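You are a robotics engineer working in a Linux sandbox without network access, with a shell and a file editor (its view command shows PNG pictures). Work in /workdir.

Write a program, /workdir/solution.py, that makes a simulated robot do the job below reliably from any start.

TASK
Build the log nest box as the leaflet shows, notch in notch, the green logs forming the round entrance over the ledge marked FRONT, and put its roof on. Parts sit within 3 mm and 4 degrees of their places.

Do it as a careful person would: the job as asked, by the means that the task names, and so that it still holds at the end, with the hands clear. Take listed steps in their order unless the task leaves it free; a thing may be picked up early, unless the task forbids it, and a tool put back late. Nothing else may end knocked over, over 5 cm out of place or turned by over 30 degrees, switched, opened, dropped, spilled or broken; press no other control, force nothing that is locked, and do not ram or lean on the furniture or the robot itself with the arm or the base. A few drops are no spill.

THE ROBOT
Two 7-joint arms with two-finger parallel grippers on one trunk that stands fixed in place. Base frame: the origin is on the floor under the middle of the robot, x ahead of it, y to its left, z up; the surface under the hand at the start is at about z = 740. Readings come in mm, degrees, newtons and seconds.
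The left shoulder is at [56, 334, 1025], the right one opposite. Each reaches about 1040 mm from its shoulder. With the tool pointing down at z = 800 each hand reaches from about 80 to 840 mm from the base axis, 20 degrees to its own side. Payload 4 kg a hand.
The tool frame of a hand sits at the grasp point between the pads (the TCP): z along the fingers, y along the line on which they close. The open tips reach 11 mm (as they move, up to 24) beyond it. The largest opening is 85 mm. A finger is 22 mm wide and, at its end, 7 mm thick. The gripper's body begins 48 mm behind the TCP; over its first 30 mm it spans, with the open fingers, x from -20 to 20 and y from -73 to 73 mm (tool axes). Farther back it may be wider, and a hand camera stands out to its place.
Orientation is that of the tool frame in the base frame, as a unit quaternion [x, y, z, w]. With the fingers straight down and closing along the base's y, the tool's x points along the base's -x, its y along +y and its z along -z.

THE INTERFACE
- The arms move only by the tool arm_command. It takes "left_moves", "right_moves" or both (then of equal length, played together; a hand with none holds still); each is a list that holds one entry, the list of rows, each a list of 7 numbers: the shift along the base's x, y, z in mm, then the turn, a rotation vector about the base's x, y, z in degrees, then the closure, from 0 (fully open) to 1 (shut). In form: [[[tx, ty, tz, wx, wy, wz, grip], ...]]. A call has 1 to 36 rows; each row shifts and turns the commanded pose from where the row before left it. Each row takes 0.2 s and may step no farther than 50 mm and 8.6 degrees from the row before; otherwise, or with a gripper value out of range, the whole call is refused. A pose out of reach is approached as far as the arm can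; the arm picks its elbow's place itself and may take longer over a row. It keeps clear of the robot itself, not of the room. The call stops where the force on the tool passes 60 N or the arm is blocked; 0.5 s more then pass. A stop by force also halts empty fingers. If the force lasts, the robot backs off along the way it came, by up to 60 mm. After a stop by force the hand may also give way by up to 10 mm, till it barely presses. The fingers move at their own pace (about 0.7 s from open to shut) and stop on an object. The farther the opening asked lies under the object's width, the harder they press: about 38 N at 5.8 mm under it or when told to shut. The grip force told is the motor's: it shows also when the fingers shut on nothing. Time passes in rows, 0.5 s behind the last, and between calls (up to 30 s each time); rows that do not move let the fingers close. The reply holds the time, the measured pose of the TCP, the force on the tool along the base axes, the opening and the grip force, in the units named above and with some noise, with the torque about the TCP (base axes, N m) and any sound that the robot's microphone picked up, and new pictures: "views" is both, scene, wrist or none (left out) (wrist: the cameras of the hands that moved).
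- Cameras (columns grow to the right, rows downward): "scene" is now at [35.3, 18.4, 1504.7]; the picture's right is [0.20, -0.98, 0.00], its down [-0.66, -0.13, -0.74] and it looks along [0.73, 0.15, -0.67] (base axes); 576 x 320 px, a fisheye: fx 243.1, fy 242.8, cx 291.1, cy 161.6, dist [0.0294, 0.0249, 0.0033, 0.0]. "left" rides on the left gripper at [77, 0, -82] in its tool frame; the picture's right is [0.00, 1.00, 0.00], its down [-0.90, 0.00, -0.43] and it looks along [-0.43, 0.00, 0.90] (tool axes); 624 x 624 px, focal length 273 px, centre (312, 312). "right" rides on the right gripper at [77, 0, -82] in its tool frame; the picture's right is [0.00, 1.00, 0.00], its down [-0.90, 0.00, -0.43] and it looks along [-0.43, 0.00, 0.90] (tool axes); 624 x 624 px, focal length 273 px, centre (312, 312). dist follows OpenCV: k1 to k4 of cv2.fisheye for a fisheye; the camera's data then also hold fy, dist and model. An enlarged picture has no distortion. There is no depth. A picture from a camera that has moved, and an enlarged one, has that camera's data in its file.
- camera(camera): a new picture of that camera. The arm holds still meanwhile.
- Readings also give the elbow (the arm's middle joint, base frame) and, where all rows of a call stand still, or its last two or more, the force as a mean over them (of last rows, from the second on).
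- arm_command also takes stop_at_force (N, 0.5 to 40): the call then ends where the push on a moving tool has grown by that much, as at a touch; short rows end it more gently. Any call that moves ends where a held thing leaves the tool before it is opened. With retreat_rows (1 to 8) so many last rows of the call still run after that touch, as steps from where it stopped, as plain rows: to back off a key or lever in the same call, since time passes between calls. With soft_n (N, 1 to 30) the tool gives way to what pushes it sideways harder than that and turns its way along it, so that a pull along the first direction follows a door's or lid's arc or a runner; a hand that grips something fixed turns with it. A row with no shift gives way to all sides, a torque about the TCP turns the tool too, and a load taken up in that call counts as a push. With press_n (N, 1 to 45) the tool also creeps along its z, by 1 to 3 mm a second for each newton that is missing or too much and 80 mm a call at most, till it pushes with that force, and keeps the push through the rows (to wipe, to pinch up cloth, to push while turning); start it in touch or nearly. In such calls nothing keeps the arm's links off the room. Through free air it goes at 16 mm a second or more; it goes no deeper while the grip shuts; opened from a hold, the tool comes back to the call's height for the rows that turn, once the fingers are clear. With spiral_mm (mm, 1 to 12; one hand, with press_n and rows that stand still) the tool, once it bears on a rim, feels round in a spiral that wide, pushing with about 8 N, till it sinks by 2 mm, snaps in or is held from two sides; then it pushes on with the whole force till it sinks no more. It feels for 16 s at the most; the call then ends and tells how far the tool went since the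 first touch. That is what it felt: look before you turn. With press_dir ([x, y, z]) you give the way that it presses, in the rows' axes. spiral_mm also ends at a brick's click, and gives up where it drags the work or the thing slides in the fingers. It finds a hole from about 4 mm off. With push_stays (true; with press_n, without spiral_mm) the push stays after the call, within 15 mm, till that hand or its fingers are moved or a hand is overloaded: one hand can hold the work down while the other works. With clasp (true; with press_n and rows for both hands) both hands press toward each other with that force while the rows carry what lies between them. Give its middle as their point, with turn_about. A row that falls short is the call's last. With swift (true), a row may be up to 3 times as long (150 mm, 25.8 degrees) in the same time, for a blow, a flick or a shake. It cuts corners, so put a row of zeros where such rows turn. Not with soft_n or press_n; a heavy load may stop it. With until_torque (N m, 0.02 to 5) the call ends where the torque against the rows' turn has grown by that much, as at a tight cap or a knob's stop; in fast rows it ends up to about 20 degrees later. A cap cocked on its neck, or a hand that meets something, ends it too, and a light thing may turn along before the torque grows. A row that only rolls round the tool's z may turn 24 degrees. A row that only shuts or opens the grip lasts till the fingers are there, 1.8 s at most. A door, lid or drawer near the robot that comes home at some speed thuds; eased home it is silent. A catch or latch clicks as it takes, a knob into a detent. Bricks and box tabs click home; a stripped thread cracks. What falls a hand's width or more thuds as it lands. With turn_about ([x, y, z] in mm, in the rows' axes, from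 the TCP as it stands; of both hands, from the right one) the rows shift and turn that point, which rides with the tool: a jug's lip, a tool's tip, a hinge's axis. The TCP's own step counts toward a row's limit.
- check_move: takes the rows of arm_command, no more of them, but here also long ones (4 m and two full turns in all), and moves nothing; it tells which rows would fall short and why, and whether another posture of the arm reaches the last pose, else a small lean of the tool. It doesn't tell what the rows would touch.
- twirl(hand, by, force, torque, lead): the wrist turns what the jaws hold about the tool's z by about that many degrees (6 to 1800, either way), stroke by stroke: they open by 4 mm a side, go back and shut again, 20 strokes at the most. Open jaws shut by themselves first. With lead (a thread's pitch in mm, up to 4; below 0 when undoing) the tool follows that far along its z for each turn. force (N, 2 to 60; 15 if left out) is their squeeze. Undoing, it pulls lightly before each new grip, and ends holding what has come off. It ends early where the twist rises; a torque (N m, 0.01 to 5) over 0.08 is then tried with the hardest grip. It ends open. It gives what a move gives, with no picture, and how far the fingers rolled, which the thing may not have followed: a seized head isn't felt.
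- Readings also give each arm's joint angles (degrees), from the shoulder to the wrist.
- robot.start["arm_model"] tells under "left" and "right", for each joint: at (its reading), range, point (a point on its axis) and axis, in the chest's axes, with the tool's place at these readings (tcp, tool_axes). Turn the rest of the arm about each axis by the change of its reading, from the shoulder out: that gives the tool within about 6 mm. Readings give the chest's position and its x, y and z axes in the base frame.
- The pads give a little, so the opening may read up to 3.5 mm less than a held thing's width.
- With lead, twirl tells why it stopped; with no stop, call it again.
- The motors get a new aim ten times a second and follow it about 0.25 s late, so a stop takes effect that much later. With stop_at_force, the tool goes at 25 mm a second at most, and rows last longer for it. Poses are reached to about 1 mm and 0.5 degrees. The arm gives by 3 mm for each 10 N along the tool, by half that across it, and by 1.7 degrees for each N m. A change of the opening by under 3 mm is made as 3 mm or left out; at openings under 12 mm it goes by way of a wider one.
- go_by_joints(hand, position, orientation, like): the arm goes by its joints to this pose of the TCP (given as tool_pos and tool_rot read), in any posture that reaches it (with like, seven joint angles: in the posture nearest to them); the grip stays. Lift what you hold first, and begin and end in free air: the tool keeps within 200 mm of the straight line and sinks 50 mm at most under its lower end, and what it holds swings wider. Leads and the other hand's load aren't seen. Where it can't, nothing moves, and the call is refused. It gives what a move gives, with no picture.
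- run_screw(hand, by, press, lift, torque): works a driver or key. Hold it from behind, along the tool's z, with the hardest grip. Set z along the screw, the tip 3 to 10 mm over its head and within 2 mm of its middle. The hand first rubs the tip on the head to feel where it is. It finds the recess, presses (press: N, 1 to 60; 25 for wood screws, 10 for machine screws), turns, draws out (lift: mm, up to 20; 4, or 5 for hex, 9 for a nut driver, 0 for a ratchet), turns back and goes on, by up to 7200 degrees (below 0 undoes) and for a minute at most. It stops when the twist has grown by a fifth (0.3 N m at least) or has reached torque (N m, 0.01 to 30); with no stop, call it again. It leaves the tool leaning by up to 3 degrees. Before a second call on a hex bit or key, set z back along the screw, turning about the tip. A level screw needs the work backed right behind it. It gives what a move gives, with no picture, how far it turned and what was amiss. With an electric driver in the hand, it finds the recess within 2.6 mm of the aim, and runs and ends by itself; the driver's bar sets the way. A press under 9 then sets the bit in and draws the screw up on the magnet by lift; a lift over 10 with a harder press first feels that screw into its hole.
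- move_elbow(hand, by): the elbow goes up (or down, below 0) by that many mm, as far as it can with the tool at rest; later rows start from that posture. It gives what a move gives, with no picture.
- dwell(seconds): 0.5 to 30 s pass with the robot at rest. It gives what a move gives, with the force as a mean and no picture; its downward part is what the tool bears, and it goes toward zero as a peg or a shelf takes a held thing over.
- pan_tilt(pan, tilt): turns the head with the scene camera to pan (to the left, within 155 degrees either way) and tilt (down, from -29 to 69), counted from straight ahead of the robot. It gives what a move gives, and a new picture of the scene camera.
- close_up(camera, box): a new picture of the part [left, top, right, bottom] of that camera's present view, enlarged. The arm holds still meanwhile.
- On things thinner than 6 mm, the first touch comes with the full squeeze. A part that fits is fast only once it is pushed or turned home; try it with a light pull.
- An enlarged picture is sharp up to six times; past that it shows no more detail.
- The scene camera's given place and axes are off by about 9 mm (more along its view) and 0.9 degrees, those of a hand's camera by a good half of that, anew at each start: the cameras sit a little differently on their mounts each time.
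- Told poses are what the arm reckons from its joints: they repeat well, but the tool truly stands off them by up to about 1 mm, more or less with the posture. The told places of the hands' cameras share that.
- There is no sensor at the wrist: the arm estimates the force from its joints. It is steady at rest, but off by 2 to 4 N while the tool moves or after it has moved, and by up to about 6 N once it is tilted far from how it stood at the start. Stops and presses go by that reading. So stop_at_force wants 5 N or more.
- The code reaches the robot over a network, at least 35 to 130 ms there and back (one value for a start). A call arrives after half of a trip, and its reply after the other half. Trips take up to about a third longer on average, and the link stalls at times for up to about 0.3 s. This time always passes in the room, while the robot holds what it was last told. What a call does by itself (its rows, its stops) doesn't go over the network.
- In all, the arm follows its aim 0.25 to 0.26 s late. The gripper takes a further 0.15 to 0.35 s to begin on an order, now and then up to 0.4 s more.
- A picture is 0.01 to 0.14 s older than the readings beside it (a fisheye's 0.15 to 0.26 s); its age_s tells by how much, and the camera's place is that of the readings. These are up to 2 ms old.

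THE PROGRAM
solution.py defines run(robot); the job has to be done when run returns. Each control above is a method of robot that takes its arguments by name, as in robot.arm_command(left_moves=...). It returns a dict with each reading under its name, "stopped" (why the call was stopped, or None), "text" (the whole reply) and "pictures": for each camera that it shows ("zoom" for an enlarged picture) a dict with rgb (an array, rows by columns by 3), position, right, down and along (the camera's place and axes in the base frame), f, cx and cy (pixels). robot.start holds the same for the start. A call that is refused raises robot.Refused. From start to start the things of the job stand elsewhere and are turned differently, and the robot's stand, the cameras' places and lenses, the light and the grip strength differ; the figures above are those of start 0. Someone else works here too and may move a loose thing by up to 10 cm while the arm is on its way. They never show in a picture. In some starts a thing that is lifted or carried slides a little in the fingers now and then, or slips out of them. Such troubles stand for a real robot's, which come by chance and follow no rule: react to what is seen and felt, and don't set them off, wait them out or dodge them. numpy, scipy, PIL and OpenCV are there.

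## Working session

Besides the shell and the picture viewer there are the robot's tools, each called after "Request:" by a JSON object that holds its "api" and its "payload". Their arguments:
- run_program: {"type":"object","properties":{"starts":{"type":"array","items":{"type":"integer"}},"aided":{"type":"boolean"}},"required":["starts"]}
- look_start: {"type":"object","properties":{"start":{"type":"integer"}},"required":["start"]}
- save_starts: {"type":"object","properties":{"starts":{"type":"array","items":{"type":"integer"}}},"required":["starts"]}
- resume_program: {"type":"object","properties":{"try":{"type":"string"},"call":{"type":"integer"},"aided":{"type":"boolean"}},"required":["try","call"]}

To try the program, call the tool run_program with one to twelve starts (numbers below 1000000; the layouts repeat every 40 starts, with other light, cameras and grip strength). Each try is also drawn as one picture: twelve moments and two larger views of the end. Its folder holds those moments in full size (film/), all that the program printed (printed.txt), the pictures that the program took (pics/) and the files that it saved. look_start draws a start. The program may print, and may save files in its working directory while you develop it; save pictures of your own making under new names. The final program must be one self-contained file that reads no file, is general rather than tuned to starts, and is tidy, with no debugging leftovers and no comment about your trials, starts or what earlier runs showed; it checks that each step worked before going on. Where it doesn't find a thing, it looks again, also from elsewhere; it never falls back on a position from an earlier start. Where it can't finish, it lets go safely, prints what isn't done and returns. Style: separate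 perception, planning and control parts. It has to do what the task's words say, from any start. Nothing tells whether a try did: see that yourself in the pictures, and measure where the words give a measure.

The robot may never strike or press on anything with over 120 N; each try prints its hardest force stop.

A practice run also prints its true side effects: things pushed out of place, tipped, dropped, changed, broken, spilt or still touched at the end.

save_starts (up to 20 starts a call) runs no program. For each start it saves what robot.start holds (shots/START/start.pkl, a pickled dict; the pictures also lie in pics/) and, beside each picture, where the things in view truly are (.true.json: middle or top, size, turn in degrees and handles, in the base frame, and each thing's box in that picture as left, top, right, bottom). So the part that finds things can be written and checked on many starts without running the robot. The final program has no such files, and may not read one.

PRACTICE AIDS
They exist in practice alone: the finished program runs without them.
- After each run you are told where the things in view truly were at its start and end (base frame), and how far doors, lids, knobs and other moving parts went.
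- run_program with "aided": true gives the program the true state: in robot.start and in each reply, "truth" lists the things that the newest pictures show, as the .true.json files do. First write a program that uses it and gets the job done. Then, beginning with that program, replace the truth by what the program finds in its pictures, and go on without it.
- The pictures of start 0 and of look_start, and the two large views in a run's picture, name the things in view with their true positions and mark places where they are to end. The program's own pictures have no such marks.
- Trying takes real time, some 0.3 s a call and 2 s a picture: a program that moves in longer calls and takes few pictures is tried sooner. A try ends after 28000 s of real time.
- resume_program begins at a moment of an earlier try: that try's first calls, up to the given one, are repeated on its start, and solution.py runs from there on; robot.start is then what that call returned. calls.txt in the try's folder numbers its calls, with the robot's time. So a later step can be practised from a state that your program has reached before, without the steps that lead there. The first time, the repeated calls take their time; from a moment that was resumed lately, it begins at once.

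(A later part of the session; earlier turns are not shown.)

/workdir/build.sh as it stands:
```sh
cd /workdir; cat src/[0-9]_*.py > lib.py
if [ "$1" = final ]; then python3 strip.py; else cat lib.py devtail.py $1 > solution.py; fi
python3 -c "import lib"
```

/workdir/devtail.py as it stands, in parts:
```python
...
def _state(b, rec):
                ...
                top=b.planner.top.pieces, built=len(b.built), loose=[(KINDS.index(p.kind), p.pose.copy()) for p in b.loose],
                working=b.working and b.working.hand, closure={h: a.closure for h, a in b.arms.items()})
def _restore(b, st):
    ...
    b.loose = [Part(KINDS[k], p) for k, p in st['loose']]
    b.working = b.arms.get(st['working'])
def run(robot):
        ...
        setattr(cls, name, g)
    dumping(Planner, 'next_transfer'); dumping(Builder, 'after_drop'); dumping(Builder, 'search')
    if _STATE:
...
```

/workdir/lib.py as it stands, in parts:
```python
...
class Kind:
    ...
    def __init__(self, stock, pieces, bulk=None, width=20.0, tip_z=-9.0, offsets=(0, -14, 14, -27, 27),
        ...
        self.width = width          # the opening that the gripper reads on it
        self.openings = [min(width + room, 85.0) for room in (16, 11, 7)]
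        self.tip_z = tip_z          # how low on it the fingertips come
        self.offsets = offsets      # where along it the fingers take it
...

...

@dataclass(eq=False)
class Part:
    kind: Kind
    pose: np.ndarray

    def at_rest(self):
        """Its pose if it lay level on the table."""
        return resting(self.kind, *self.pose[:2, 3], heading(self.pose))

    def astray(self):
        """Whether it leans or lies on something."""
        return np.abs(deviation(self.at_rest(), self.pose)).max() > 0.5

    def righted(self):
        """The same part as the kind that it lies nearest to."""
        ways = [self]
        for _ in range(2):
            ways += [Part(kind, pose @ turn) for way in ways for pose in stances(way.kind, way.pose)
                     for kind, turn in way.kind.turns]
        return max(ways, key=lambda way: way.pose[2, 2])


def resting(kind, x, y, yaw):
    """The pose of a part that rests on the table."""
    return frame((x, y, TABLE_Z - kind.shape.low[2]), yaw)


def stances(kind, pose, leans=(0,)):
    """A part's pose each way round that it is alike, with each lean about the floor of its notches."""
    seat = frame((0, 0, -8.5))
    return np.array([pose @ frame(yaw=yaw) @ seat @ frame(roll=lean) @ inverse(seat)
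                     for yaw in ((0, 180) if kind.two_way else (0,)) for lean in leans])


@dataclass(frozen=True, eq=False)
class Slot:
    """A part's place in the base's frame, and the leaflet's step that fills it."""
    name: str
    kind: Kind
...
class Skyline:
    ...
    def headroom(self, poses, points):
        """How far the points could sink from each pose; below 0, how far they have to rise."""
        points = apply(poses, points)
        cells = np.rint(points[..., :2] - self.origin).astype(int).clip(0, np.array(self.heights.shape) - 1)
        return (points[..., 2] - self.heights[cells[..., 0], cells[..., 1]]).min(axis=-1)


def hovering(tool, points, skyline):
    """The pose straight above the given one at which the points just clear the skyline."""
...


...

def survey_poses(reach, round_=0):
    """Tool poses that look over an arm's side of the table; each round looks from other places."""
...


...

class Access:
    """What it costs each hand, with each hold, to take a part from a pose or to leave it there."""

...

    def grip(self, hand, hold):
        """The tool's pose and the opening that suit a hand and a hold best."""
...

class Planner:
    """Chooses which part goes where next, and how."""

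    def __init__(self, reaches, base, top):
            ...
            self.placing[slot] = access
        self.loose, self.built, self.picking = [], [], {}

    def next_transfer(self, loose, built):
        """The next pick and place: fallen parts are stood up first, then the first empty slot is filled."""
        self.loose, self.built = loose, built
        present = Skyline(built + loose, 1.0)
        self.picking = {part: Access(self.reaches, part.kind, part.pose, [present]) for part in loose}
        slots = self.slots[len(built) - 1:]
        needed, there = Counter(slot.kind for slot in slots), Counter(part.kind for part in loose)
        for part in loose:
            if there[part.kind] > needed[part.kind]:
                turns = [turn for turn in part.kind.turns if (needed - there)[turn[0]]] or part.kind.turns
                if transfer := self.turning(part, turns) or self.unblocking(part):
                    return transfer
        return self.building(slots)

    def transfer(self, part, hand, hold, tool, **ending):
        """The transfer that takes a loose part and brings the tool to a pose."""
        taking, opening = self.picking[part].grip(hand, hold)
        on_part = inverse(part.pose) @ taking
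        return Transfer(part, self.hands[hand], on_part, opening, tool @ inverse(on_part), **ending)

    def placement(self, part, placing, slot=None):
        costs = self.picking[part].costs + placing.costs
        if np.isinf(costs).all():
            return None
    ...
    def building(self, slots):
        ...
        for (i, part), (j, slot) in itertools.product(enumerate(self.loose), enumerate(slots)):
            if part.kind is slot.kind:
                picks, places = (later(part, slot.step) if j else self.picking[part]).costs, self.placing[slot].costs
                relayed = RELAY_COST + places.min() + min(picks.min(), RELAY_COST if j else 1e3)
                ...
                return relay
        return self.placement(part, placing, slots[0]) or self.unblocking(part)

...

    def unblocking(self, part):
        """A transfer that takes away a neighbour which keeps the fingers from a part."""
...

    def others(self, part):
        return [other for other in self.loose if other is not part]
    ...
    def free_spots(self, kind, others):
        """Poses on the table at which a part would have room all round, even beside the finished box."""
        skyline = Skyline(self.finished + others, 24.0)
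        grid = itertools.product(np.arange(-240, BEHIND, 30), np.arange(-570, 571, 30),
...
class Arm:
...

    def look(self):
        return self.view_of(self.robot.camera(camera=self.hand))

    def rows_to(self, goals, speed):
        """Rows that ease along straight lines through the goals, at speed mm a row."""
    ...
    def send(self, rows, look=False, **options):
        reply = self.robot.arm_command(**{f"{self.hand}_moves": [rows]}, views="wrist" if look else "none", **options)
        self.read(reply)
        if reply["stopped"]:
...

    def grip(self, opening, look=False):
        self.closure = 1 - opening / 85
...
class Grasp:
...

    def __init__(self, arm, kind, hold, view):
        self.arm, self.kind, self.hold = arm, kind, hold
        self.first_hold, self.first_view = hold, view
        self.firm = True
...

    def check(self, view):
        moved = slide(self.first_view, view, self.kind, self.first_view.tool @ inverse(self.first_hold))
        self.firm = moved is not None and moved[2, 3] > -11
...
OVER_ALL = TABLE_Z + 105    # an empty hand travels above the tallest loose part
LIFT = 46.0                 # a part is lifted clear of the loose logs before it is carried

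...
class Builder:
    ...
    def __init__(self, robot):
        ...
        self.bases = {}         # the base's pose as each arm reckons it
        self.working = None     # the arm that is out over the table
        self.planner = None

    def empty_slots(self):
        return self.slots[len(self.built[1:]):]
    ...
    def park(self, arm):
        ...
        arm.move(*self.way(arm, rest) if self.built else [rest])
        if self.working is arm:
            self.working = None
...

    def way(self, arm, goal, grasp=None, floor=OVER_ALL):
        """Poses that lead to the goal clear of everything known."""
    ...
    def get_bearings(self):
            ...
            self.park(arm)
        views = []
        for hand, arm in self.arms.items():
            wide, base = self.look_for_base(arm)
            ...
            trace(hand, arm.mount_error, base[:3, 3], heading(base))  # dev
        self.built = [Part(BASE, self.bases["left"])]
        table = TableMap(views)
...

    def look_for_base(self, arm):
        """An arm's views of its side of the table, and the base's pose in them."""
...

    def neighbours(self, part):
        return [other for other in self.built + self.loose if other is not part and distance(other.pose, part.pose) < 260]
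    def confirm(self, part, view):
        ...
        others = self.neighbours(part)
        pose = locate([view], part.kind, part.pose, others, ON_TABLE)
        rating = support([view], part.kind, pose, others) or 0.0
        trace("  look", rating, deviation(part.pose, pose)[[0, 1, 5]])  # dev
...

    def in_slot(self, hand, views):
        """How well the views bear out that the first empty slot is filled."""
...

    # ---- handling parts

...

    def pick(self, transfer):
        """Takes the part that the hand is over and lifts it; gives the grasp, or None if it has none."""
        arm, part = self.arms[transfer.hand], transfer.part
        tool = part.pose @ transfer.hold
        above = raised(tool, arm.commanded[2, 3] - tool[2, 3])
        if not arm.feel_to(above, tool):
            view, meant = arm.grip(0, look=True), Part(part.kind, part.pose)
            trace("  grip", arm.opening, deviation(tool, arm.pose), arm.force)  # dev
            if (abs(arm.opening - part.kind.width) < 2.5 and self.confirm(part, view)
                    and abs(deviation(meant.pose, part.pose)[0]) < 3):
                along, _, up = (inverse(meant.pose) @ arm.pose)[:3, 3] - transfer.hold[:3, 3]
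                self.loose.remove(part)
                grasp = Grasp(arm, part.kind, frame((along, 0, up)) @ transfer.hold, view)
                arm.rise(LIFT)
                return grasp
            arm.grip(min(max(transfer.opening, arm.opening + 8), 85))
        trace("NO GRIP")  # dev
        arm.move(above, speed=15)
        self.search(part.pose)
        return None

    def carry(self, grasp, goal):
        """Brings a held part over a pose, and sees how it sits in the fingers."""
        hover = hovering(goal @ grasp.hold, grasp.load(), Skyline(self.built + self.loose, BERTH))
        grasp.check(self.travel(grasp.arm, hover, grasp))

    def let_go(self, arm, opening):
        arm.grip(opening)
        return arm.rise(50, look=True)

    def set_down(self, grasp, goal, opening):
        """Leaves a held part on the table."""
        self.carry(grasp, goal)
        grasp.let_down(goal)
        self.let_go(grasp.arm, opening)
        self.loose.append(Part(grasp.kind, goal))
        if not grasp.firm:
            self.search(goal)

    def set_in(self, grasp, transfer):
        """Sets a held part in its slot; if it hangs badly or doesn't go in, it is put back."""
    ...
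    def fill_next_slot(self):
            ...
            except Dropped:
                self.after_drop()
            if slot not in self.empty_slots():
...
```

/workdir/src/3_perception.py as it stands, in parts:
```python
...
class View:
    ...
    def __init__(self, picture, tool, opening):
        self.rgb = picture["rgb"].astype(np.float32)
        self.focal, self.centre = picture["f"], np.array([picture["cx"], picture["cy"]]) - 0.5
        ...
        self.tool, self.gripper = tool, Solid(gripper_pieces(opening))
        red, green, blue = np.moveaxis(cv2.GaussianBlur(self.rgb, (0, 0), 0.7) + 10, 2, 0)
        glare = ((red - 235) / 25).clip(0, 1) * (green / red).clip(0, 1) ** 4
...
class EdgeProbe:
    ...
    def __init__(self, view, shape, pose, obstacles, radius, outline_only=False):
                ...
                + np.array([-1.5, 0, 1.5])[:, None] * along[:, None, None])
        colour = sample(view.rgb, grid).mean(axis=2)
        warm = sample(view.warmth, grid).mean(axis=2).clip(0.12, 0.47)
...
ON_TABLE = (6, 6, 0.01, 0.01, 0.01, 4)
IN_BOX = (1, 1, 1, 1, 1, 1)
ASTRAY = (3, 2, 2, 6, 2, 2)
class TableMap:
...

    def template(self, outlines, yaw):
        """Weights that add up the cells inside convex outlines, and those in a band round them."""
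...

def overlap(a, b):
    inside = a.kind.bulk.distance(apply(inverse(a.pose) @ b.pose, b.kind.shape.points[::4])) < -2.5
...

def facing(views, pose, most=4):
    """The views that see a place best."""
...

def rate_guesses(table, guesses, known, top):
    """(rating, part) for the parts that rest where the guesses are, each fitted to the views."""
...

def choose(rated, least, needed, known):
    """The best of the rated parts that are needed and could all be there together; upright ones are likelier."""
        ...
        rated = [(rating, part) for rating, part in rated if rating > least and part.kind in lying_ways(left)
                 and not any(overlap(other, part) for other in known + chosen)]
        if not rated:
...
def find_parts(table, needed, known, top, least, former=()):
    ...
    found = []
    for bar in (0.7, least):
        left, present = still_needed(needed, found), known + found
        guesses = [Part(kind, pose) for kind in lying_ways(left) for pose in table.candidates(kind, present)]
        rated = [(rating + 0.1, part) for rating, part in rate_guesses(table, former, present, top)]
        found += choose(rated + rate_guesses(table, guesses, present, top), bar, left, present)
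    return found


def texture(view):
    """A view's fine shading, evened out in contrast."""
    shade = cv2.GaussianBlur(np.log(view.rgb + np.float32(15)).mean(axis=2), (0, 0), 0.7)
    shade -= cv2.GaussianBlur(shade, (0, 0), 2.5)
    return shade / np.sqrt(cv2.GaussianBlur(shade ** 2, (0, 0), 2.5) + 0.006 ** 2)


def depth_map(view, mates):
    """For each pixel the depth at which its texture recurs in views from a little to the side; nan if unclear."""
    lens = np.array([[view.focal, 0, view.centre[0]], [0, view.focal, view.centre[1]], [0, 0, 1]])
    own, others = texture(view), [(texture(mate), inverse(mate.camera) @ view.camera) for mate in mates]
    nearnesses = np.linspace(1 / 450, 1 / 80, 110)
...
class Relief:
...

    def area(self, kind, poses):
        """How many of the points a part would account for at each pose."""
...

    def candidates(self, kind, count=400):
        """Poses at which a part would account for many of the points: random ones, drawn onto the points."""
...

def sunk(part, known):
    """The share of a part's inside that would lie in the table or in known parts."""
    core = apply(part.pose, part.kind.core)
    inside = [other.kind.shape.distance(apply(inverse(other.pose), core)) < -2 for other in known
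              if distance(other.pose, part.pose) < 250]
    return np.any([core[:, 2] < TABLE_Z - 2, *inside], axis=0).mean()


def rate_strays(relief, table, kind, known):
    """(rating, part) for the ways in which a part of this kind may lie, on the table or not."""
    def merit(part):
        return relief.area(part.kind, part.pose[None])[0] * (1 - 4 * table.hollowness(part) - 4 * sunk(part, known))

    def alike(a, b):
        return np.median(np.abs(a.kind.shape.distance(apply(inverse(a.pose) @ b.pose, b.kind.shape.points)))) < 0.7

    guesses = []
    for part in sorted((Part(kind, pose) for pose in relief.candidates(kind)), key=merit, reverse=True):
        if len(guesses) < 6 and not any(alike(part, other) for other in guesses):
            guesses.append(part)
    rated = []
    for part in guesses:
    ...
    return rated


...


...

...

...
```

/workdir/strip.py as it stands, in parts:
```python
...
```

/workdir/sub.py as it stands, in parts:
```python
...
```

```bash
cd /workdir && cp -r src src_b1 && python3 - <<'E'
from sub import *
# ---------- perception
sub(3,'self.rgb = picture["rgb"].astype(np.float32)','self.rgb = np.ascontiguousarray(picture["rgb"], np.uint8)')
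sub(3,'cv2.GaussianBlur(self.rgb, (0, 0), 0.7) + 10','cv2.GaussianBlur(np.float32(self.rgb), (0, 0), 0.7) + 10')
sub(3,'colour = sample(view.rgb, grid).mean(axis=2)','colour = sample(view.rgb, grid).mean(axis=2, dtype=np.float32)')
sub(3,'''    def template(self''','''    def plausible(self, part, known, top):
        """Whether a part could be there, with some view showing much of it against the table."""
        def in_the_open(view):
            eye, core = view.camera[:3, 3], apply(part.pose, part.kind.core[::20])
            behind = eye + (core - eye) * (TABLE_Z - eye[2]) / (core[:, 2:] - eye[2])
            return view.sees(behind, shapes_of(known)).mean() > 0.4

        return (top.distance(part.pose[:3, 3]) < -15 and self.hollowness(part) < 0.2 and sunk(part, known) < 0.05
                and any(map(in_the_open, facing(self.views, part.pose))))

    def template(self''')
between(3,'def overlap(a, b):','def facing','''def sunk(part, known):
    """The share of a part's inside that would lie in the table or in known parts."""
    core = apply(part.pose, part.kind.core[::7])
    inside = [other.kind.shape.distance(apply(inverse(other.pose), core)) < -1.5 for other in known
              if distance(other.pose, part.pose) < 220]
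    return np.any([core[:, 2] < TABLE_Z - 1.5, *inside], axis=0).mean()


''')
between(3,'def rate_guesses(','def choose','''def rate_guesses(table, guesses, known, top, habit=0.0):
    """(rating, part) for the parts that rest where the guesses are; one that is right at its guess gains habit."""
    def rate(kind, pose):
        views = facing(table.views, pose, 3)
        part = Part(kind, locate(views, kind, pose, known, ON_TABLE, (8, 5, 3)))
        rating = (support(views, kind, part.pose, known) or 0.0) - 10 * table.hollowness(part)
        return (rating + habit * (distance(pose, part.pose) < 3)) * table.plausible(part, known, top), part

    rated = []
    for part in guesses:
        if table.plausible(part, known, top):
            rated.append(rate(part.kind, part.pose))
            if rated[-1][0] < 0.6:
                starts = [part.pose @ frame((along, 0, 0)) for along in (-18, 18)]
                rated += [rate(part.kind, start) for start in starts if facing(table.views, start)]
    return rated


''')
sub(3,'def choose(rated, least, needed, known):','def choose(rated, least, needed):')
sub(3,'and not any(overlap(other, part) for other in known + chosen)]','and sunk(part, chosen) < 0.05]')
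between(3,'''    for bar in (0.7, least):''','def texture','''    for bar in (0.7, least):
        left, present = still_needed(needed, found), known + found
        guesses = [Part(kind, pose) for kind in lying_ways(left) for pose in table.candidates(kind, present)]
        rated = rate_guesses(table, former, present, top, habit=0.2) + rate_guesses(table, guesses, present, top)
        found += choose(rated, bar, left)
    return found


def find_clues(table, needed, known, top):
    """Places, well apart, at which something like a needed part is seen."""
    clues = []
    for kind in lying_ways(needed):
        for pose in table.candidates(kind, known):
            if all(distance(pose, clue) > 100 for clue in clues) and table.plausible(Part(kind, pose), known, top):
                clues.append(pose)
    return clues


''')
t=open('src/3_perception.py').read()
i=t.rindex('def sunk(part, known):');j=t.index('def find_base(views)')
t=t[:i]+'''def rate_strays(relief, table, kind, known):
    """(rating, part) for the ways in which a part of this kind may lie, on the table or not."""
    def merit(part):
        return relief.area(part) * (1 - 4 * table.hollowness(part) - 4 * sunk(part, known))

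    def alike(a, b):
        gaps = apply(stances(kind, a.pose), kind.core[::20]) - apply(b.pose, kind.core[::20])
        return np.abs(gaps).max(axis=(1, 2)).min() < 5

    guesses, rated = [], []
    for part in sorted((Part(kind, pose) for pose in relief.candidates(kind)), key=merit, reverse=True):
        if len(guesses) < 6 and not any(alike(part, other) for other in guesses):
            guesses.append(part)
    for guess in guesses:
        part = Part(kind, locate(table.views, kind, guess.pose, known, ASTRAY, (6, 4, 3), against_table=False))
        edges = support(table.views, kind, part.pose, known) or 0.0
        rated.append((merit(part) * edges * (edges > 0.4), part.righted()))
        rated[-1][1].rating = edges + round(merit(part))  # dev
    return rated


def find_strays(relief, table, needed, known):
    """The needed parts among the points of a relief, however they lie."""
    found = []
    for part in known:
        relief.leave_out(part)
    while left := still_needed(needed, found):
        kinds = {kind.stock: kind for kind in lying_ways(left)[::-1]}.values()
        rated = [pair for kind in kinds for pair in rate_strays(relief, table, kind, known + found)]
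        rating, part = max(rated, key=lambda pair: pair[0], default=(0, None))
        if rating < 200:
            break
        if part.lies_at(part.at_rest()):
            part.pose = locate(table.views, part.kind, part.at_rest(), known + found, ON_TABLE, (4, 3))
        found.append(part)
        relief.leave_out(part)
    return found


'''+t[j:]
open('src/3_perception.py','w').write(t)
between(3,'    def area(self, kind, poses)','    def candidates(self, kind, count','''    def area(self, part):
        """How many of the points a part would account for."""
        rows, step = self.of_colour(part.kind, 2000)
        return step * self.match(part.kind, part.pose, rows, 2.5)[3].sum()

''')
sub(2,'''    def righted(self):''','''    def lies_at(self, pose):
        """Whether it has this pose, either way round, as near as views can tell."""
        return any((np.abs(deviation(stance, self.pose)) < (3, 3, 2.5, 8, 1.6, 3)).all()
                   for stance in stances(self.kind, pose))

    def righted(self):''')

# ---------- planning
sub(4,'''        points = apply(poses, points)
        cells = np.rint(points[..., :2] - self.origin).astype(int).clip(0, np.array(self.heights.shape) - 1)
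        return (points[..., 2] - self.heights[cells[..., 0], cells[..., 1]]).min(axis=-1)
''','''        if poses.ndim > 2:
            return np.array([self.headroom(pose, points) for pose in poses])
        return self.clearances(poses, points).min()

    def clearances(self, pose, points):
        """How high above the skyline a pose puts each point."""
        points = apply(pose, points)
        cells = np.rint(points[:, :2] - self.origin).astype(int).clip(0, np.array(self.heights.shape) - 1)
        return points[:, 2] - self.heights[cells[:, 0], cells[:, 1]]
''')
sub(4,'''    def grip(self, hand, hold):''','''    def rule_out(self, tools):
        """Bars the holds that would bring the tool to these poses."""
        for tool in tools:
            self.costs[:, resembling(self.tools, tool).any(axis=0)] = np.inf

    def grip(self, hand, hold):''')
sub(4,'''class Access:''','''def resembling(tools, tool):
    return (np.linalg.norm(tools[..., :3, 3] - tool[:3, 3], axis=-1) < 8) & (tools[..., :3, 2] @ tool[:3, 2] > 0.98)


class Access:''')
sub(4,'''class Planner:
''','''@dataclass
class Push:
    """A shove with the shut fingertips that gets a part out of a tight place."""
    part: Part
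    hand: str
    start: np.ndarray                   # the tool's poses
    end: np.ndarray
    goal: np.ndarray                    # the part's likely pose at the end


def contacts(part):
    """Points on a part's ends and sides, each with the level direction of a push there."""
    ends, sides, _ = zip(part.kind.shape.low, part.kind.shape.high)
    places = [((x, 0, 0), (-np.sign(x), 0, 0)) for x in ends]
    places += [((x, y, 0), (0, -np.sign(y), 0)) for x in (-74, -35, 0, 35, 74) for y in sides]
    for point, inward in places:
        way = part.pose[:3, :3] @ inward * (1, 1, 0)
        if np.linalg.norm(way) > 0.5:
            yield apply(part.pose, point), way / np.linalg.norm(way)


def pushed(pose, point, way, length):
    """Where a bar slides when a point of it is pushed some length along a way."""
    lever, gyration = np.cross(point - pose[:3, 3], way)[2], 48.0
    share = length / (gyration ** 2 + lever ** 2)
    return shifted(pose, (*way * share * gyration ** 2, 0, 0, np.degrees(share * lever)))


def pushing_tools(tip, way):
    """Tool poses, leaning every way, that have the shut fingertips at about a point."""
    leans = [(0, 0)] + list(itertools.product(range(0, 360, 30), (20, 35, 50)))
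    ahead = np.degrees(np.arctan2(way[1], way[0]))
    return np.array([frame(tip + (0, 0, rise), ahead + side, lean) @ tool_at((0, 0, finger_reach(0)), spin - side)
                     for (side, lean), spin, rise in itertools.product(leans, range(0, 360, 45), (-4, 3))])


class Planner:
''')
between(4,'        self.loose, self.built, self.picking = [], [], {}','    def transfer(self, part','''        self.loose, self.built, self.picking = [], [], {}
        self.fruitless = []     # tool poses at which a grip or a push came to nothing

    def next_step(self, loose, built):
        """The next transfer or push: strays are laid on the table, fallen parts stood up, and then slots filled."""
        self.loose, self.built = loose, built
        present = Skyline(built + loose, 1.0)
        self.picking = {part: Access(self.reaches, part.kind, part.pose, [present]) for part in loose}
        for part, access in self.picking.items():
            access.rule_out(self.fruitless)
            if covered(part, built + self.others(part)):
                access.costs += np.inf
        for part in sorted(filter(Part.astray, loose), key=lambda part: -part.pose[2, 3]):
            if step := self.relay(part, 0) or self.freeing(part):
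                return step
        slots = self.slots[len(built) - 1:]
        needed, there = Counter(slot.kind for slot in slots), Counter(part.kind for part in loose)
        for part in loose:
            if there[part.kind] > needed[part.kind] and not part.astray():
                turns = [turn for turn in part.kind.turns if (needed - there)[turn[0]]] or part.kind.turns
                if step := self.turning(part, turns) or self.freeing(part):
                    return step
        return self.building(slots)

''')
sub(4,'            if part.kind is slot.kind:\n','            if part.kind is slot.kind and not part.astray():\n')
sub(4,'return self.placement(part, placing, slots[0]) or self.unblocking(part)','return self.placement(part, placing, slots[0]) or self.freeing(part)')
between(4,'    def unblocking(self, part):','    def others(self, part)','''    def freeing(self, part):
        """A step toward getting the fingers at a part: a neighbour is taken away, or else the part is pushed."""
        def gap(other):
            return other.kind.bulk.distance(apply(inverse(other.pose) @ part.pose, part.kind.skin)).min()

        alone = Access(self.reaches, part.kind, part.pose, [Skyline(self.built, 1.0)])
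        alone.rule_out(self.fruitless)
        if np.isinf(self.picking[part].costs).all() and np.isfinite(alone.costs).any():
            for other in sorted(self.others(part), key=gap):
                if gap(other) < other.kind.elbow_room and (relay := self.relay(other, 0)):
                    return relay
        return self.pushing(part)

    def pushing(self, part):
        """The push that leaves a part freest without driving it into the box."""
        def crowding(pose):
            return np.exp(-nearby.query(apply(pose, skin)[:, :2])[0] / 25).mean()

        def jam(skyline, pose):
            return (skyline.clearances(pose, skin) < -2).mean() - (skyline.clearances(part.pose, skin) < -2).mean()

        around, skin = self.built + self.others(part), part.kind.skin
        nearby = KDTree(np.concatenate([apply(other.pose, other.kind.skin)[:, :2] for other in around]))
        fixed, filled, kept_off, own = (Skyline(parts, margin) for parts, margin in
                                        ((self.built, -2.0), (around, -2.0), (around, 2.0), ([part], 2.0)))
        options = []
        for point, way in contacts(part):
            tools = pushing_tools(point - 18 * way, way)
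            usable = [own.headroom(tools, hand_skin(0)) >= 0] + [~resembling(tools, tool) for tool in self.fruitless]
            tools, strain = tools[np.all(usable, axis=0)], 0.0
            for travel in range(0, 121, 10):
                moved, pose = frame(way * travel) @ tools, pushed(part.pose, point, way, max(travel - 10, 0))
                strain = np.maximum(strain, [reach.strain(moved) for reach in self.reaches])
                clear = np.isfinite(strain).any(axis=0)
                clear[clear] = kept_off.headroom(moved[clear], hand_skin(0)) >= 0
                tools, moved, strain = tools[clear], moved[clear], strain[:, clear]
                if (not clear.any() or jam(fixed, pose) > 0.01 or abs(deviation(part.pose, pose)[5]) > 40
                        or not self.within_bounds(part.kind, pose, 5) and travel > 20):
                    break
                if travel > 20:
                    effort = strain / 60 + np.arccos(-tools[:, 2, 2]) / 20 + (tools[:, 2, 3] - point[2]) / 1000
                    hand, index = cheapest(effort)
                    options.append((crowding(pose) + 2 * max(jam(filled, pose), 0) + travel / 1500 + effort.min(),
                                    Push(part, self.hands[hand], tools[index], moved[index], pose)))
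        return min(options, key=lambda pair: pair[0], default=(0, None))[1]

    def within_bounds(self, kind, poses, margin):
        """Whether a part at each pose would be well on the table and not too far behind the box."""
        corners = apply(poses, kind.bulk.pieces[0])
        return ((self.top.distance(corners).max(axis=-1) < -margin)
                & (corners[..., 0].max(axis=-1) < self.base.pose[0, 3] + BEHIND + 45 - margin))

''')
between(4,'        skyline = Skyline(self.finished + others, 24.0)',None,'''        skyline = Skyline(self.finished + others, kind.elbow_room)
        grid = itertools.product(np.arange(-240, BEHIND, 30), np.arange(-570, 571, 30),
                                 range(-90, 90 if kind.two_way else 270, 30))
        spots = np.array([resting(kind, *apply(self.base.pose, (x, y, 0))[:2], yaw) for x, y, yaw in grid])
        spots = spots[self.within_bounds(kind, spots, 40)]
        return list(spots[skyline.headroom(spots, kind.skin) > -kind.elbow_room - 0.5])


''')
sub(4,'''def hovering(''','''def covered(part, others):
    """Whether a part reaches under another, so that it can't be lifted."""
    near = [other for other in others if distance(other.pose, part.pose) < 220]
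    return bool(near) and Skyline(near, -3.0).headroom(part.pose, part.kind.skin) < -20


def hovering(''')
sub(2,'''        self.tip_z = tip_z ''','''        self.elbow_room = 0.7 * self.shape.high[2] + 14     # it may hinder the fingers at parts nearer than this
        self.tip_z = tip_z ''')
sub(2,'for room in (16, 11, 7)]','for room in (16, 11, 7, 4.5)]')

# ---------- control
sub(5,'''        reply = self.robot.arm_command(**{f"{self.hand}_moves": [rows]}, views="wrist" if look else "none", **options)
''','''        options.update({f"{self.hand}_moves": [rows], "views": "wrist" if look else "none"})
        try:
            reply = self.robot.arm_command(**options)
        except self.robot.Refused as refusal:
            self.commanded = self.pose
            raise Stopped(str(refusal)) from refusal
''')
between(5,'    def look(self):','    def rows_to','')
sub(5,'''    def grip(self, opening''','''    def back_off(self, by):
        """Draws the hand back along its fingers."""
        self.move(self.reach.eased(self.commanded @ frame((0, 0, -by))), speed=20)

    def grip(self, opening''')
sub(5,'''    def __init__(self, arm, kind, hold, view):
        self.arm, self.kind, self.hold = arm, kind, hold
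''','''    def __init__(self, arm, kind, hold, view, refuge):
        self.arm, self.kind, self.hold = arm, kind, hold
        self.refuge = refuge        # where the part can be set down if something goes wrong
''')
sub(5,'''    def check(self, view):
''','''    def holding(self):
        return self.arm.closure == 1 and self.arm.opening > 8

    def check(self, view):
        """Finds how the part now sits in the fingers."""
        if not self.holding():
            raise Dropped("the fingers are empty")
''')

# ---------- job
between(6,'        self.working = None     # the arm','    def empty_slots','''        self.out = []           # the arms that are out over the table
        self.grasp = None
        self.planner = None

''')
between(6,'        if self.working is arm:','    def way(','''        self.out = [other for other in self.out if other is not arm]

    def take_turn(self, arm):
        for other in self.out:
            if other is not arm:
                self.park(other)
        self.out = [arm]

''')
between(6,'        views = []\n        for hand, arm in self.arms.items():','        self.built = [Part(BASE, self.bases["left"])]','''        views = [view for arm in self.arms.values() for view in self.calibrate_on_base(arm)]
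''')
between(6,'    def look_for_base(self, arm):','    def neighbours','''    def calibrate_on_base(self, arm):
        """Finds the base with an arm and calibrates its camera on it; gives the views that it took."""
        self.take_turn(arm)
        wide, close = [], []
        for round_ in range(3):
            views = [arm.move(pose, look=True) for pose in survey_poses(arm.reach, round_)]
            if not wide:
                arm.tint = np.median([view.table_tint() for view in views], axis=0)
                views = [view.balance(arm.tint) for view in views]
            wide += views
            if (base := find_base(wide)) is None:
                continue
            self.built = [Part(BASE, base)]
            poses = viewing_poses(arm.reach, base[:3, 3], TABLE_Z + 150 + 25 * round_, base[0, 3] + BEHIND / 2)
            close += [self.travel(arm, pose) for pose in poses]
            if result := calibrate(close + facing(wide, base, 2), base):
                arm.mount_error, base = result
                self.bases[arm.hand] = frame((*base[:2, 3], TABLE_Z), heading(base))
                trace(arm.hand, arm.mount_error, base[:3, 3], heading(base))  # dev
                return [view.calibrate(arm.mount_error) for view in wide + close]
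            arm.rise(100)
        raise GiveUp("the base was not found")

''')
sub(6,'''        pose = locate([view], part.kind, part.pose, others, ON_TABLE)
''','''        if part.astray():
            pose = locate([view], part.kind, part.pose, others, IN_PLACE, (4, 3), against_table=False)
        else:
            pose = locate([view], part.kind, part.pose, others, ON_TABLE)
''')
sub(3,'IN_BOX =','IN_PLACE =')
between(6,'    def in_slot(self','    # ---- handling parts','''    def in_box(self, hand, views, count):
        """Whether the views bear out that the slot after count built parts is filled."""
        slot, below = self.slots[count - 1], self.built[:count]
        nominal = self.bases[hand] @ slot.pose
        pose = locate(views, slot.kind, nominal, below, IN_PLACE, (4, 3), against_table=False)
        rating = support(views, slot.kind, pose, below + self.built[count + 1:]) or 0.0
        trace("  check", deviation(nominal, pose), rating)  # dev
        return rating > 0.4

    def note_filled(self):
        self.built.append(self.planner.finished[len(self.built)])

    def take_stock(self, table, doubted, least):
        """Finds the doubted loose parts anew on the table, and the missing ones."""
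        self.loose = [part for part in self.loose if part not in doubted]
        former = [part for part in doubted if not part.astray()]
        found = find_parts(table, self.missing(), self.built + self.loose, self.planner.top, least, former)
        self.loose += found
        trace("found", show([p for p in found if not any(p.kind is q.kind and distance(p.pose, q.pose) < 3 for q in doubted)]), "missing", [kind.name for kind in self.missing()])  # dev

    def take_strays(self, relief, table):
        """Finds the missing parts in a relief; those that have landed in their slots count as built."""
        found = find_strays(relief, table, self.missing(), self.built + self.loose)
        trace("strays", show(found))  # dev
        self.loose += found
        for goal in self.planner.finished[len(self.built):]:
            seated = [part for part in found if part.kind is goal.kind and part.lies_at(goal.pose)]
            if not seated:
                break
            self.loose.remove(seated[0])
            self.note_filled()
            trace("IN ITS SLOT")  # dev

    def look_round(self, place):
        """Looks at a place from several sides, for what has changed there."""
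        near = [part for part in self.built + self.loose if distance(part.pose, place) < 260]
        height = max([TABLE_Z + 170] + [part.pose[2, 3] + 80 for part in near])
        point = (*place[:2, 3], TABLE_Z + 30)
        poses = {arm: viewing_poses(arm.reach, point, height, self.back_limit()) for arm in self.arms.values()}
        arm = max(poses, key=lambda arm: 200 * len(poses[arm]) + arm.reach.side * place[1, 3])
        groups = [[self.travel(arm, goal, opening=0) for goal in stereo_poses(arm.reach, pose)] for pose in poses[arm]]
        if not groups:
            return
        table = TableMap([group[0] for group in groups])
        if distance(place, self.built[0].pose) < 170:
            for count in range(len(self.built))[1:][-2:]:
                if count < len(self.built) and not self.in_box(arm.hand, table.views, count):
                    self.built = self.built[:count]
        self.take_stock(table, [part for part in self.loose if distance(part.pose, place) < 130], 0.65)
        if self.missing():
            self.take_strays(Relief(groups, place, self.planner.top), table)

    def survey(self, arm, round_):
        """Looks over an arm's side of the table for parts that have moved, and closer at what may be a missing one."""
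        def near(view, part):
            return distance(view.camera, part.pose) < 200

        table = TableMap([self.travel(arm, pose) for pose in survey_poses(arm.reach, round_)])
        shown = [part for part in self.loose if sum(near(view, part) for view in facing(table.views, part.pose)) > 1]
        self.take_stock(table, [part for part in shown if not part.astray()], 0.6)
        for clue in find_clues(table, self.missing(), self.built + self.loose, self.planner.top)[:3]:
            if self.missing():
                trace("clue", clue[:2, 3])  # dev
                self.look_round(clue)

    def search(self, place):
        """Looks round a place and then farther, until nothing is missing."""
        self.look_round(place)
        arms = sorted(self.arms.values(), key=lambda arm: -arm.reach.side * place[1, 3])
        for round_, arm in itertools.product(range(2), arms):
            if self.missing():
                self.survey(arm, round_)

''')
sub(4,'''def survey_poses(''','''def stereo_poses(reach, pose):
    """A pose and two beside it, for telling depth."""
    inward = np.sign(reach.shoulder - reach.wrist(pose))
    return [pose, frame((0, 28 * inward[1], 0)) @ pose, frame((-28, 0, 0)) @ pose]


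def survey_poses(''')
between(6,'    def pick(self, transfer):',None,'''    def pick(self, transfer):
        """Takes the part that the hand is over and lifts it; tells whether it has it."""
        arm, part = self.arms[transfer.hand], transfer.part
        meant, tool = copy.copy(part), part.pose @ transfer.hold
        above = raised(tool, arm.commanded[2, 3] - tool[2, 3])
        if not arm.feel_to(above, tool):
            view = arm.grip(0, look=True)
            trace("  grip", arm.opening, deviation(tool, arm.pose), arm.force)  # dev
            if part.astray():
                gripped = abs(arm.opening - part.kind.width) < 16 and arm.opening > 8
            else:
                gripped = (abs(arm.opening - part.kind.width) < 2.5 and self.confirm(part, view)
                           and abs(deviation(meant.pose, part.pose)[0]) < 3)
            if gripped:
                along, _, up = (inverse(meant.pose) @ arm.pose)[:3, 3] - transfer.hold[:3, 3]
                self.grasp = Grasp(arm, part.kind, frame((along, 0, up)) @ transfer.hold, view,
                                   refuge=transfer.goal if part.astray() else part.pose)
                self.loose.remove(part)
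                uphill = part.pose[:3, 0] * part.pose[2, 0]
                arm.move(arm.reach.eased(frame(15 * uphill + (0, 0, LIFT)) @ arm.commanded), speed=14)
                return True
            arm.grip(min(max(transfer.opening, arm.opening + 8), 85))
        trace("NO GRIP")  # dev
        self.planner.fruitless.append(tool)
        arm.move(above, speed=15)
        self.loose.remove(part)
        self.search(part.pose)
        return False

    def carry(self, goal):
        """Brings the held part over a pose, and sees how it sits in the fingers."""
        grasp = self.grasp
        hover = hovering(goal @ grasp.hold, grasp.load(), Skyline(self.built + self.loose, BERTH))
        grasp.check(self.travel(grasp.arm, hover, grasp))

    def let_go(self):
        """Opens the fingers and lifts them off the part; gives the view from there."""
        arm, kind, self.grasp = self.grasp.arm, self.grasp.kind, None
        arm.grip(min(max(kind.openings[0], arm.opening + 12), 85))
        return arm.rise(50, look=True)

    def set_down(self, goal, look_again=False):
        """Leaves the held part on the table."""
        grasp = self.grasp
        self.carry(goal)
        height = grasp.let_down(goal)
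        self.let_go()
        if look_again or not grasp.firm or height > 2.5:
            self.search(goal)
        else:
            self.loose.append(Part(grasp.kind, goal))

    def set_in(self, transfer):
        """Sets the held part in its slot; if it hangs badly or doesn't go in, it is put back."""
        goal = self.bases[transfer.hand] @ inverse(self.built[0].pose) @ transfer.goal
        self.carry(goal)
        if not self.grasp.firm or not self.grasp.seat(goal):
            trace("PUT BACK")  # dev
            self.set_down(self.grasp.refuge)
            self.look_round(goal)
        elif self.in_box(transfer.hand, [self.let_go()], len(self.built)):
            self.note_filled()
        else:
            trace("NOT SEEN IN SLOT")  # dev
            self.search(goal)

    def hand_over(self, transfer):
        """Passes the held part to the other hand, which sets it down with another face up."""
        grasp, onward = self.grasp, transfer.onward
        giver, taker = grasp.arm, self.arms[onward.hand]
        grasp.check(self.travel(giver, transfer.goal @ grasp.hold, grasp))
        if grasp.firm:
            tool = giver.pose @ inverse(grasp.hold) @ inverse(transfer.goal) @ onward.part.pose @ onward.hold
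            ready = tool @ frame((0, 0, -70))
            self.out.append(taker)
            taker.move(*self.way(taker, ready @ frame((0, 0, -60)), floor=TABLE_Z), ready, opening=onward.opening)
            if not taker.feel_to(tool):
                view = taker.grip(0, look=True)
                if abs(taker.opening - onward.part.kind.width) < 2.5:
                    self.grasp = Grasp(taker, onward.part.kind, onward.hold, view, refuge=onward.goal)
            trace("HANDOVER", self.grasp is not grasp, taker.opening, deviation(tool, taker.pose), taker.force, giver.force)  # dev
            leaver = taker if self.grasp is grasp else giver
            leaver.grip(min(leaver.opening + 24, 85))
            leaver.back_off(130)
            self.park(leaver)
        self.set_down(self.grasp.refuge)

    def push(self, push):
        """Shoves a part out of a tight place and finds where it has gone."""
        arm = self.arms[push.hand]
        above = hovering(push.start, hand_skin(0), Skyline(self.built + self.loose, BERTH))
        self.travel(arm, above, floor=TABLE_Z, opening=0)
        blocked = arm.feel_to(push.start, force=8) or arm.feel_to(push.end, force=8)
        trace("  pushed", blocked, step_between(push.end, arm.pose), arm.force)  # dev
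        self.planner.fruitless.append(push.start)
        back = step_between(arm.commanded, push.start)[:3] * (1, 1, 0)
        arm.move(frame(back * min(8 / (np.linalg.norm(back) + 0.1), 1)) @ arm.commanded, speed=8)
        arm.rise(50)
        self.loose.remove(push.part)
        self.search(push.part.pose if blocked else push.goal)

    def carry_out(self, step):
        if isinstance(step, Push):
            self.push(step)
        elif self.approach(step) and self.pick(step):
            if step.slot:
                self.set_in(step)
            elif step.onward:
                self.hand_over(step)
            else:
                self.set_down(step.goal, look_again=step.part.astray())

    # ---- the job as a whole

    def get_clear(self):
        """Draws the hands back from where they were stopped, and sets down what they still hold."""
        for arm in self.out:
            if not (self.grasp and self.grasp.arm is arm) and arm.opening > 8:
                arm.grip(min(arm.opening + 10, 85))
            arm.rise(40) if len(self.out) == 1 else arm.back_off(70)
        if self.grasp and self.grasp.holding():
            self.set_down(self.grasp.refuge)
        self.grasp = None

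    def recover(self):
        """After a drop or a bump: gets clear and finds what has changed."""
        place = (self.grasp.arm if self.grasp else self.out[0]).pose
        trace("DROPPED at", place[:3, 3])  # dev
        self.get_clear()
        self.search(place)

    def next_step(self):
        """The next thing to do; if there is none, the whole table is looked over once more."""
        if not (step := self.planner.next_step(self.loose, self.built)):
            trace("NO STEP")  # dev
            self.planner.fruitless.clear()
            self.look_round(self.built[0].pose)
            for arm in self.arms.values():
                self.survey(arm, 2)
            if self.empty_slots() and not (step := self.planner.next_step(self.loose, self.built)):
                raise GiveUp("no part that fits is within reach")
        return step

    def fill_next_slot(self):
        slot, upset = self.empty_slots()[0], False
        for _ in range(ATTEMPTS):
            try:
                if upset:
                    self.recover()
                elif step := self.next_step():
                    trace("PUSH" if isinstance(step, Push) else step.slot.name if step.slot else "TURN" if step.onward else "relay", step.part.kind.name, step.hand, step.part.pose[:3, 3], self.arms[step.hand].reach.angles(step.start if isinstance(step, Push) else step.part.pose @ step.hold), *((step.start[:3, 3], step.end[:3, 3]) if isinstance(step, Push) else (step.hold[:3, 3], step.opening)), step.goal[:3, 3] if isinstance(step, Push) or not step.slot else "")  # dev
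                    self.carry_out(step)
                upset = False
            except Stopped as stop:
                trace("STOPPED", stop)  # dev
                upset = True
            if slot not in self.empty_slots():
                return
        raise GiveUp("a part could not be set in")

    def build(self):
        self.get_bearings()
        if self.missing():
            self.search(self.built[0].pose)
        while self.empty_slots():
            self.fill_next_slot()

    def withdraw(self):
        """Ends with the hands empty and clear of the work."""
        if self.grasp:
            self.get_clear()
        for arm in self.out:
            self.park(arm)


def run(robot):
    builder = Builder(robot)
    for stage in (builder.build, builder.withdraw):
        try:
            stage()
        except (GiveUp, Stopped) as reason:
            print("Stopped early:", reason)
    if builder.empty_slots():
        print("Not done:", "; ".join(slot.name for slot in builder.empty_slots()))
''')
sub(6,'''LIFT = 46.0 ''','''ATTEMPTS = 24               # steps that may be spent on filling one slot
LIFT = 46.0 ''')
t=open('devtail.py').read()
t=t.replace("working=b.working and b.working.hand, closure","out=[a.hand for a in b.out], closure").replace("    b.working = b.arms.get(st['working'])","    b.out = [b.arms[h] for h in st['out']]\n    for h, c in st.get('closure', {}).items(): b.arms[h].closure = c")
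t=t.replace("'next_transfer'","'next_step'").replace("'after_drop'","'recover'").replace("self.after_drop()","self.recover()")
open('devtail.py','w').write(t)
E
sh build.sh; cat > t35.py <<'E'
from t32 import load
from rp import *
from lib import *
import time
for d,src,n,pl in (('runs/013_start0','runs/012_start0',10,(664,162)),('runs/014_start50','runs/012_start50',8,(637,53))):
    R0,V=load(d,src);top=Solid([box((410,1000),(-650,650),(0,1500))])
    P=Planner({h:Reach(R0.L[0][2],h) for h in ('left','right')},R0.base,top);built=P.finished[:n+1]
    t=time.time();rel=Relief([V[i:i+3] for i in range(0,15,3)],frame((*pl,0)),top)
    T=TableMap(V[::3]);print('table',show(find_parts(T,[WALL],built,top,0.5)),time.time()-t)
    F=find_strays(rel,T,[WALL],built);print(show(F),time.time()-t)
    s=P.next_step(F,built);print(type(s).__name__,s and (s.hand,s.goal[:3,3],P.picking[F[0]].costs.min()),time.time()-t)
    s=P.pushing(F[0]);print(s and (s.hand,s.start[:3,3],s.end[:3,3],P.reaches[0].angles(s.start),s.goal[:3,3],heading(s.goal)),time.time()-t)
E
python3 t35.py
```

```text
table wall [777. 512. 756.] [0. 0.] 7 r0.90 10.540508270263672
wall [649. 196. 766.] [-1.  0.] 179 r1889.83 13.169891119003296
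Transfer ('right', array([515.6, 310.3, 756. ]), np.float64(7.38410236301674)) 14.417089462280273
('left', array([749.51, 207.7 , 782.4 ]), array([629.53, 209.85, 782.4 ]), array([ -1.02,  -0.  , 145.  ]), array([538.8 , 197.53, 766.26]), 178.9768274241367) 16.068049907684326
table wall [730. 317. 756.] [ 0. -0.] 0 r0.85 11.232184171676636
wall [630.  69. 764.] [-1.  6.] 33 r1893.77 13.561590671539307
Transfer ('left', array([605.67, 130.16, 756.  ]), np.float64(0.6732032173025906)) 14.751565933227539
('left', array([648.87,  53.49, 783.12]), array([588.52, 145.45, 783.12]), array([-55.2 ,   9.85, 162.5 ]), array([574.9 , 153.08, 764.14]), 33.185403450363424) 16.7532057762146
```

```bash
cd /workdir && ls src && wc -l src/* solution.py && cat build.sh && cat ev.sh
```

```text
0_head.py
1_geometry.py
2_kit.py
3_perception.py
4_planning.py
5_control.py
6_job.py
    18 src/0_head.py
   179 src/1_geometry.py
   197 src/2_kit.py
   570 src/3_perception.py
   495 src/4_planning.py
   158 src/5_control.py
   394 src/6_job.py
  2069 solution.py
  4080 total
cd /workdir; cat src/[0-9]_*.py > lib.py
if [ "$1" = final ]; then python3 strip.py; else cat lib.py devtail.py $1 > solution.py; fi
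python3 -c "import lib"
# notable events of a run batch
for d in runs/$1_*; do echo "== $d $(tail -1 $d/printed.txt | cut -c1-80)"; grep -E "DROPPED|found|gone|PUT|borne|spiral|relay|grip True|set True|${2:-XXXX}" $d/trace.txt | cut -c1-${3:-130}; done
```

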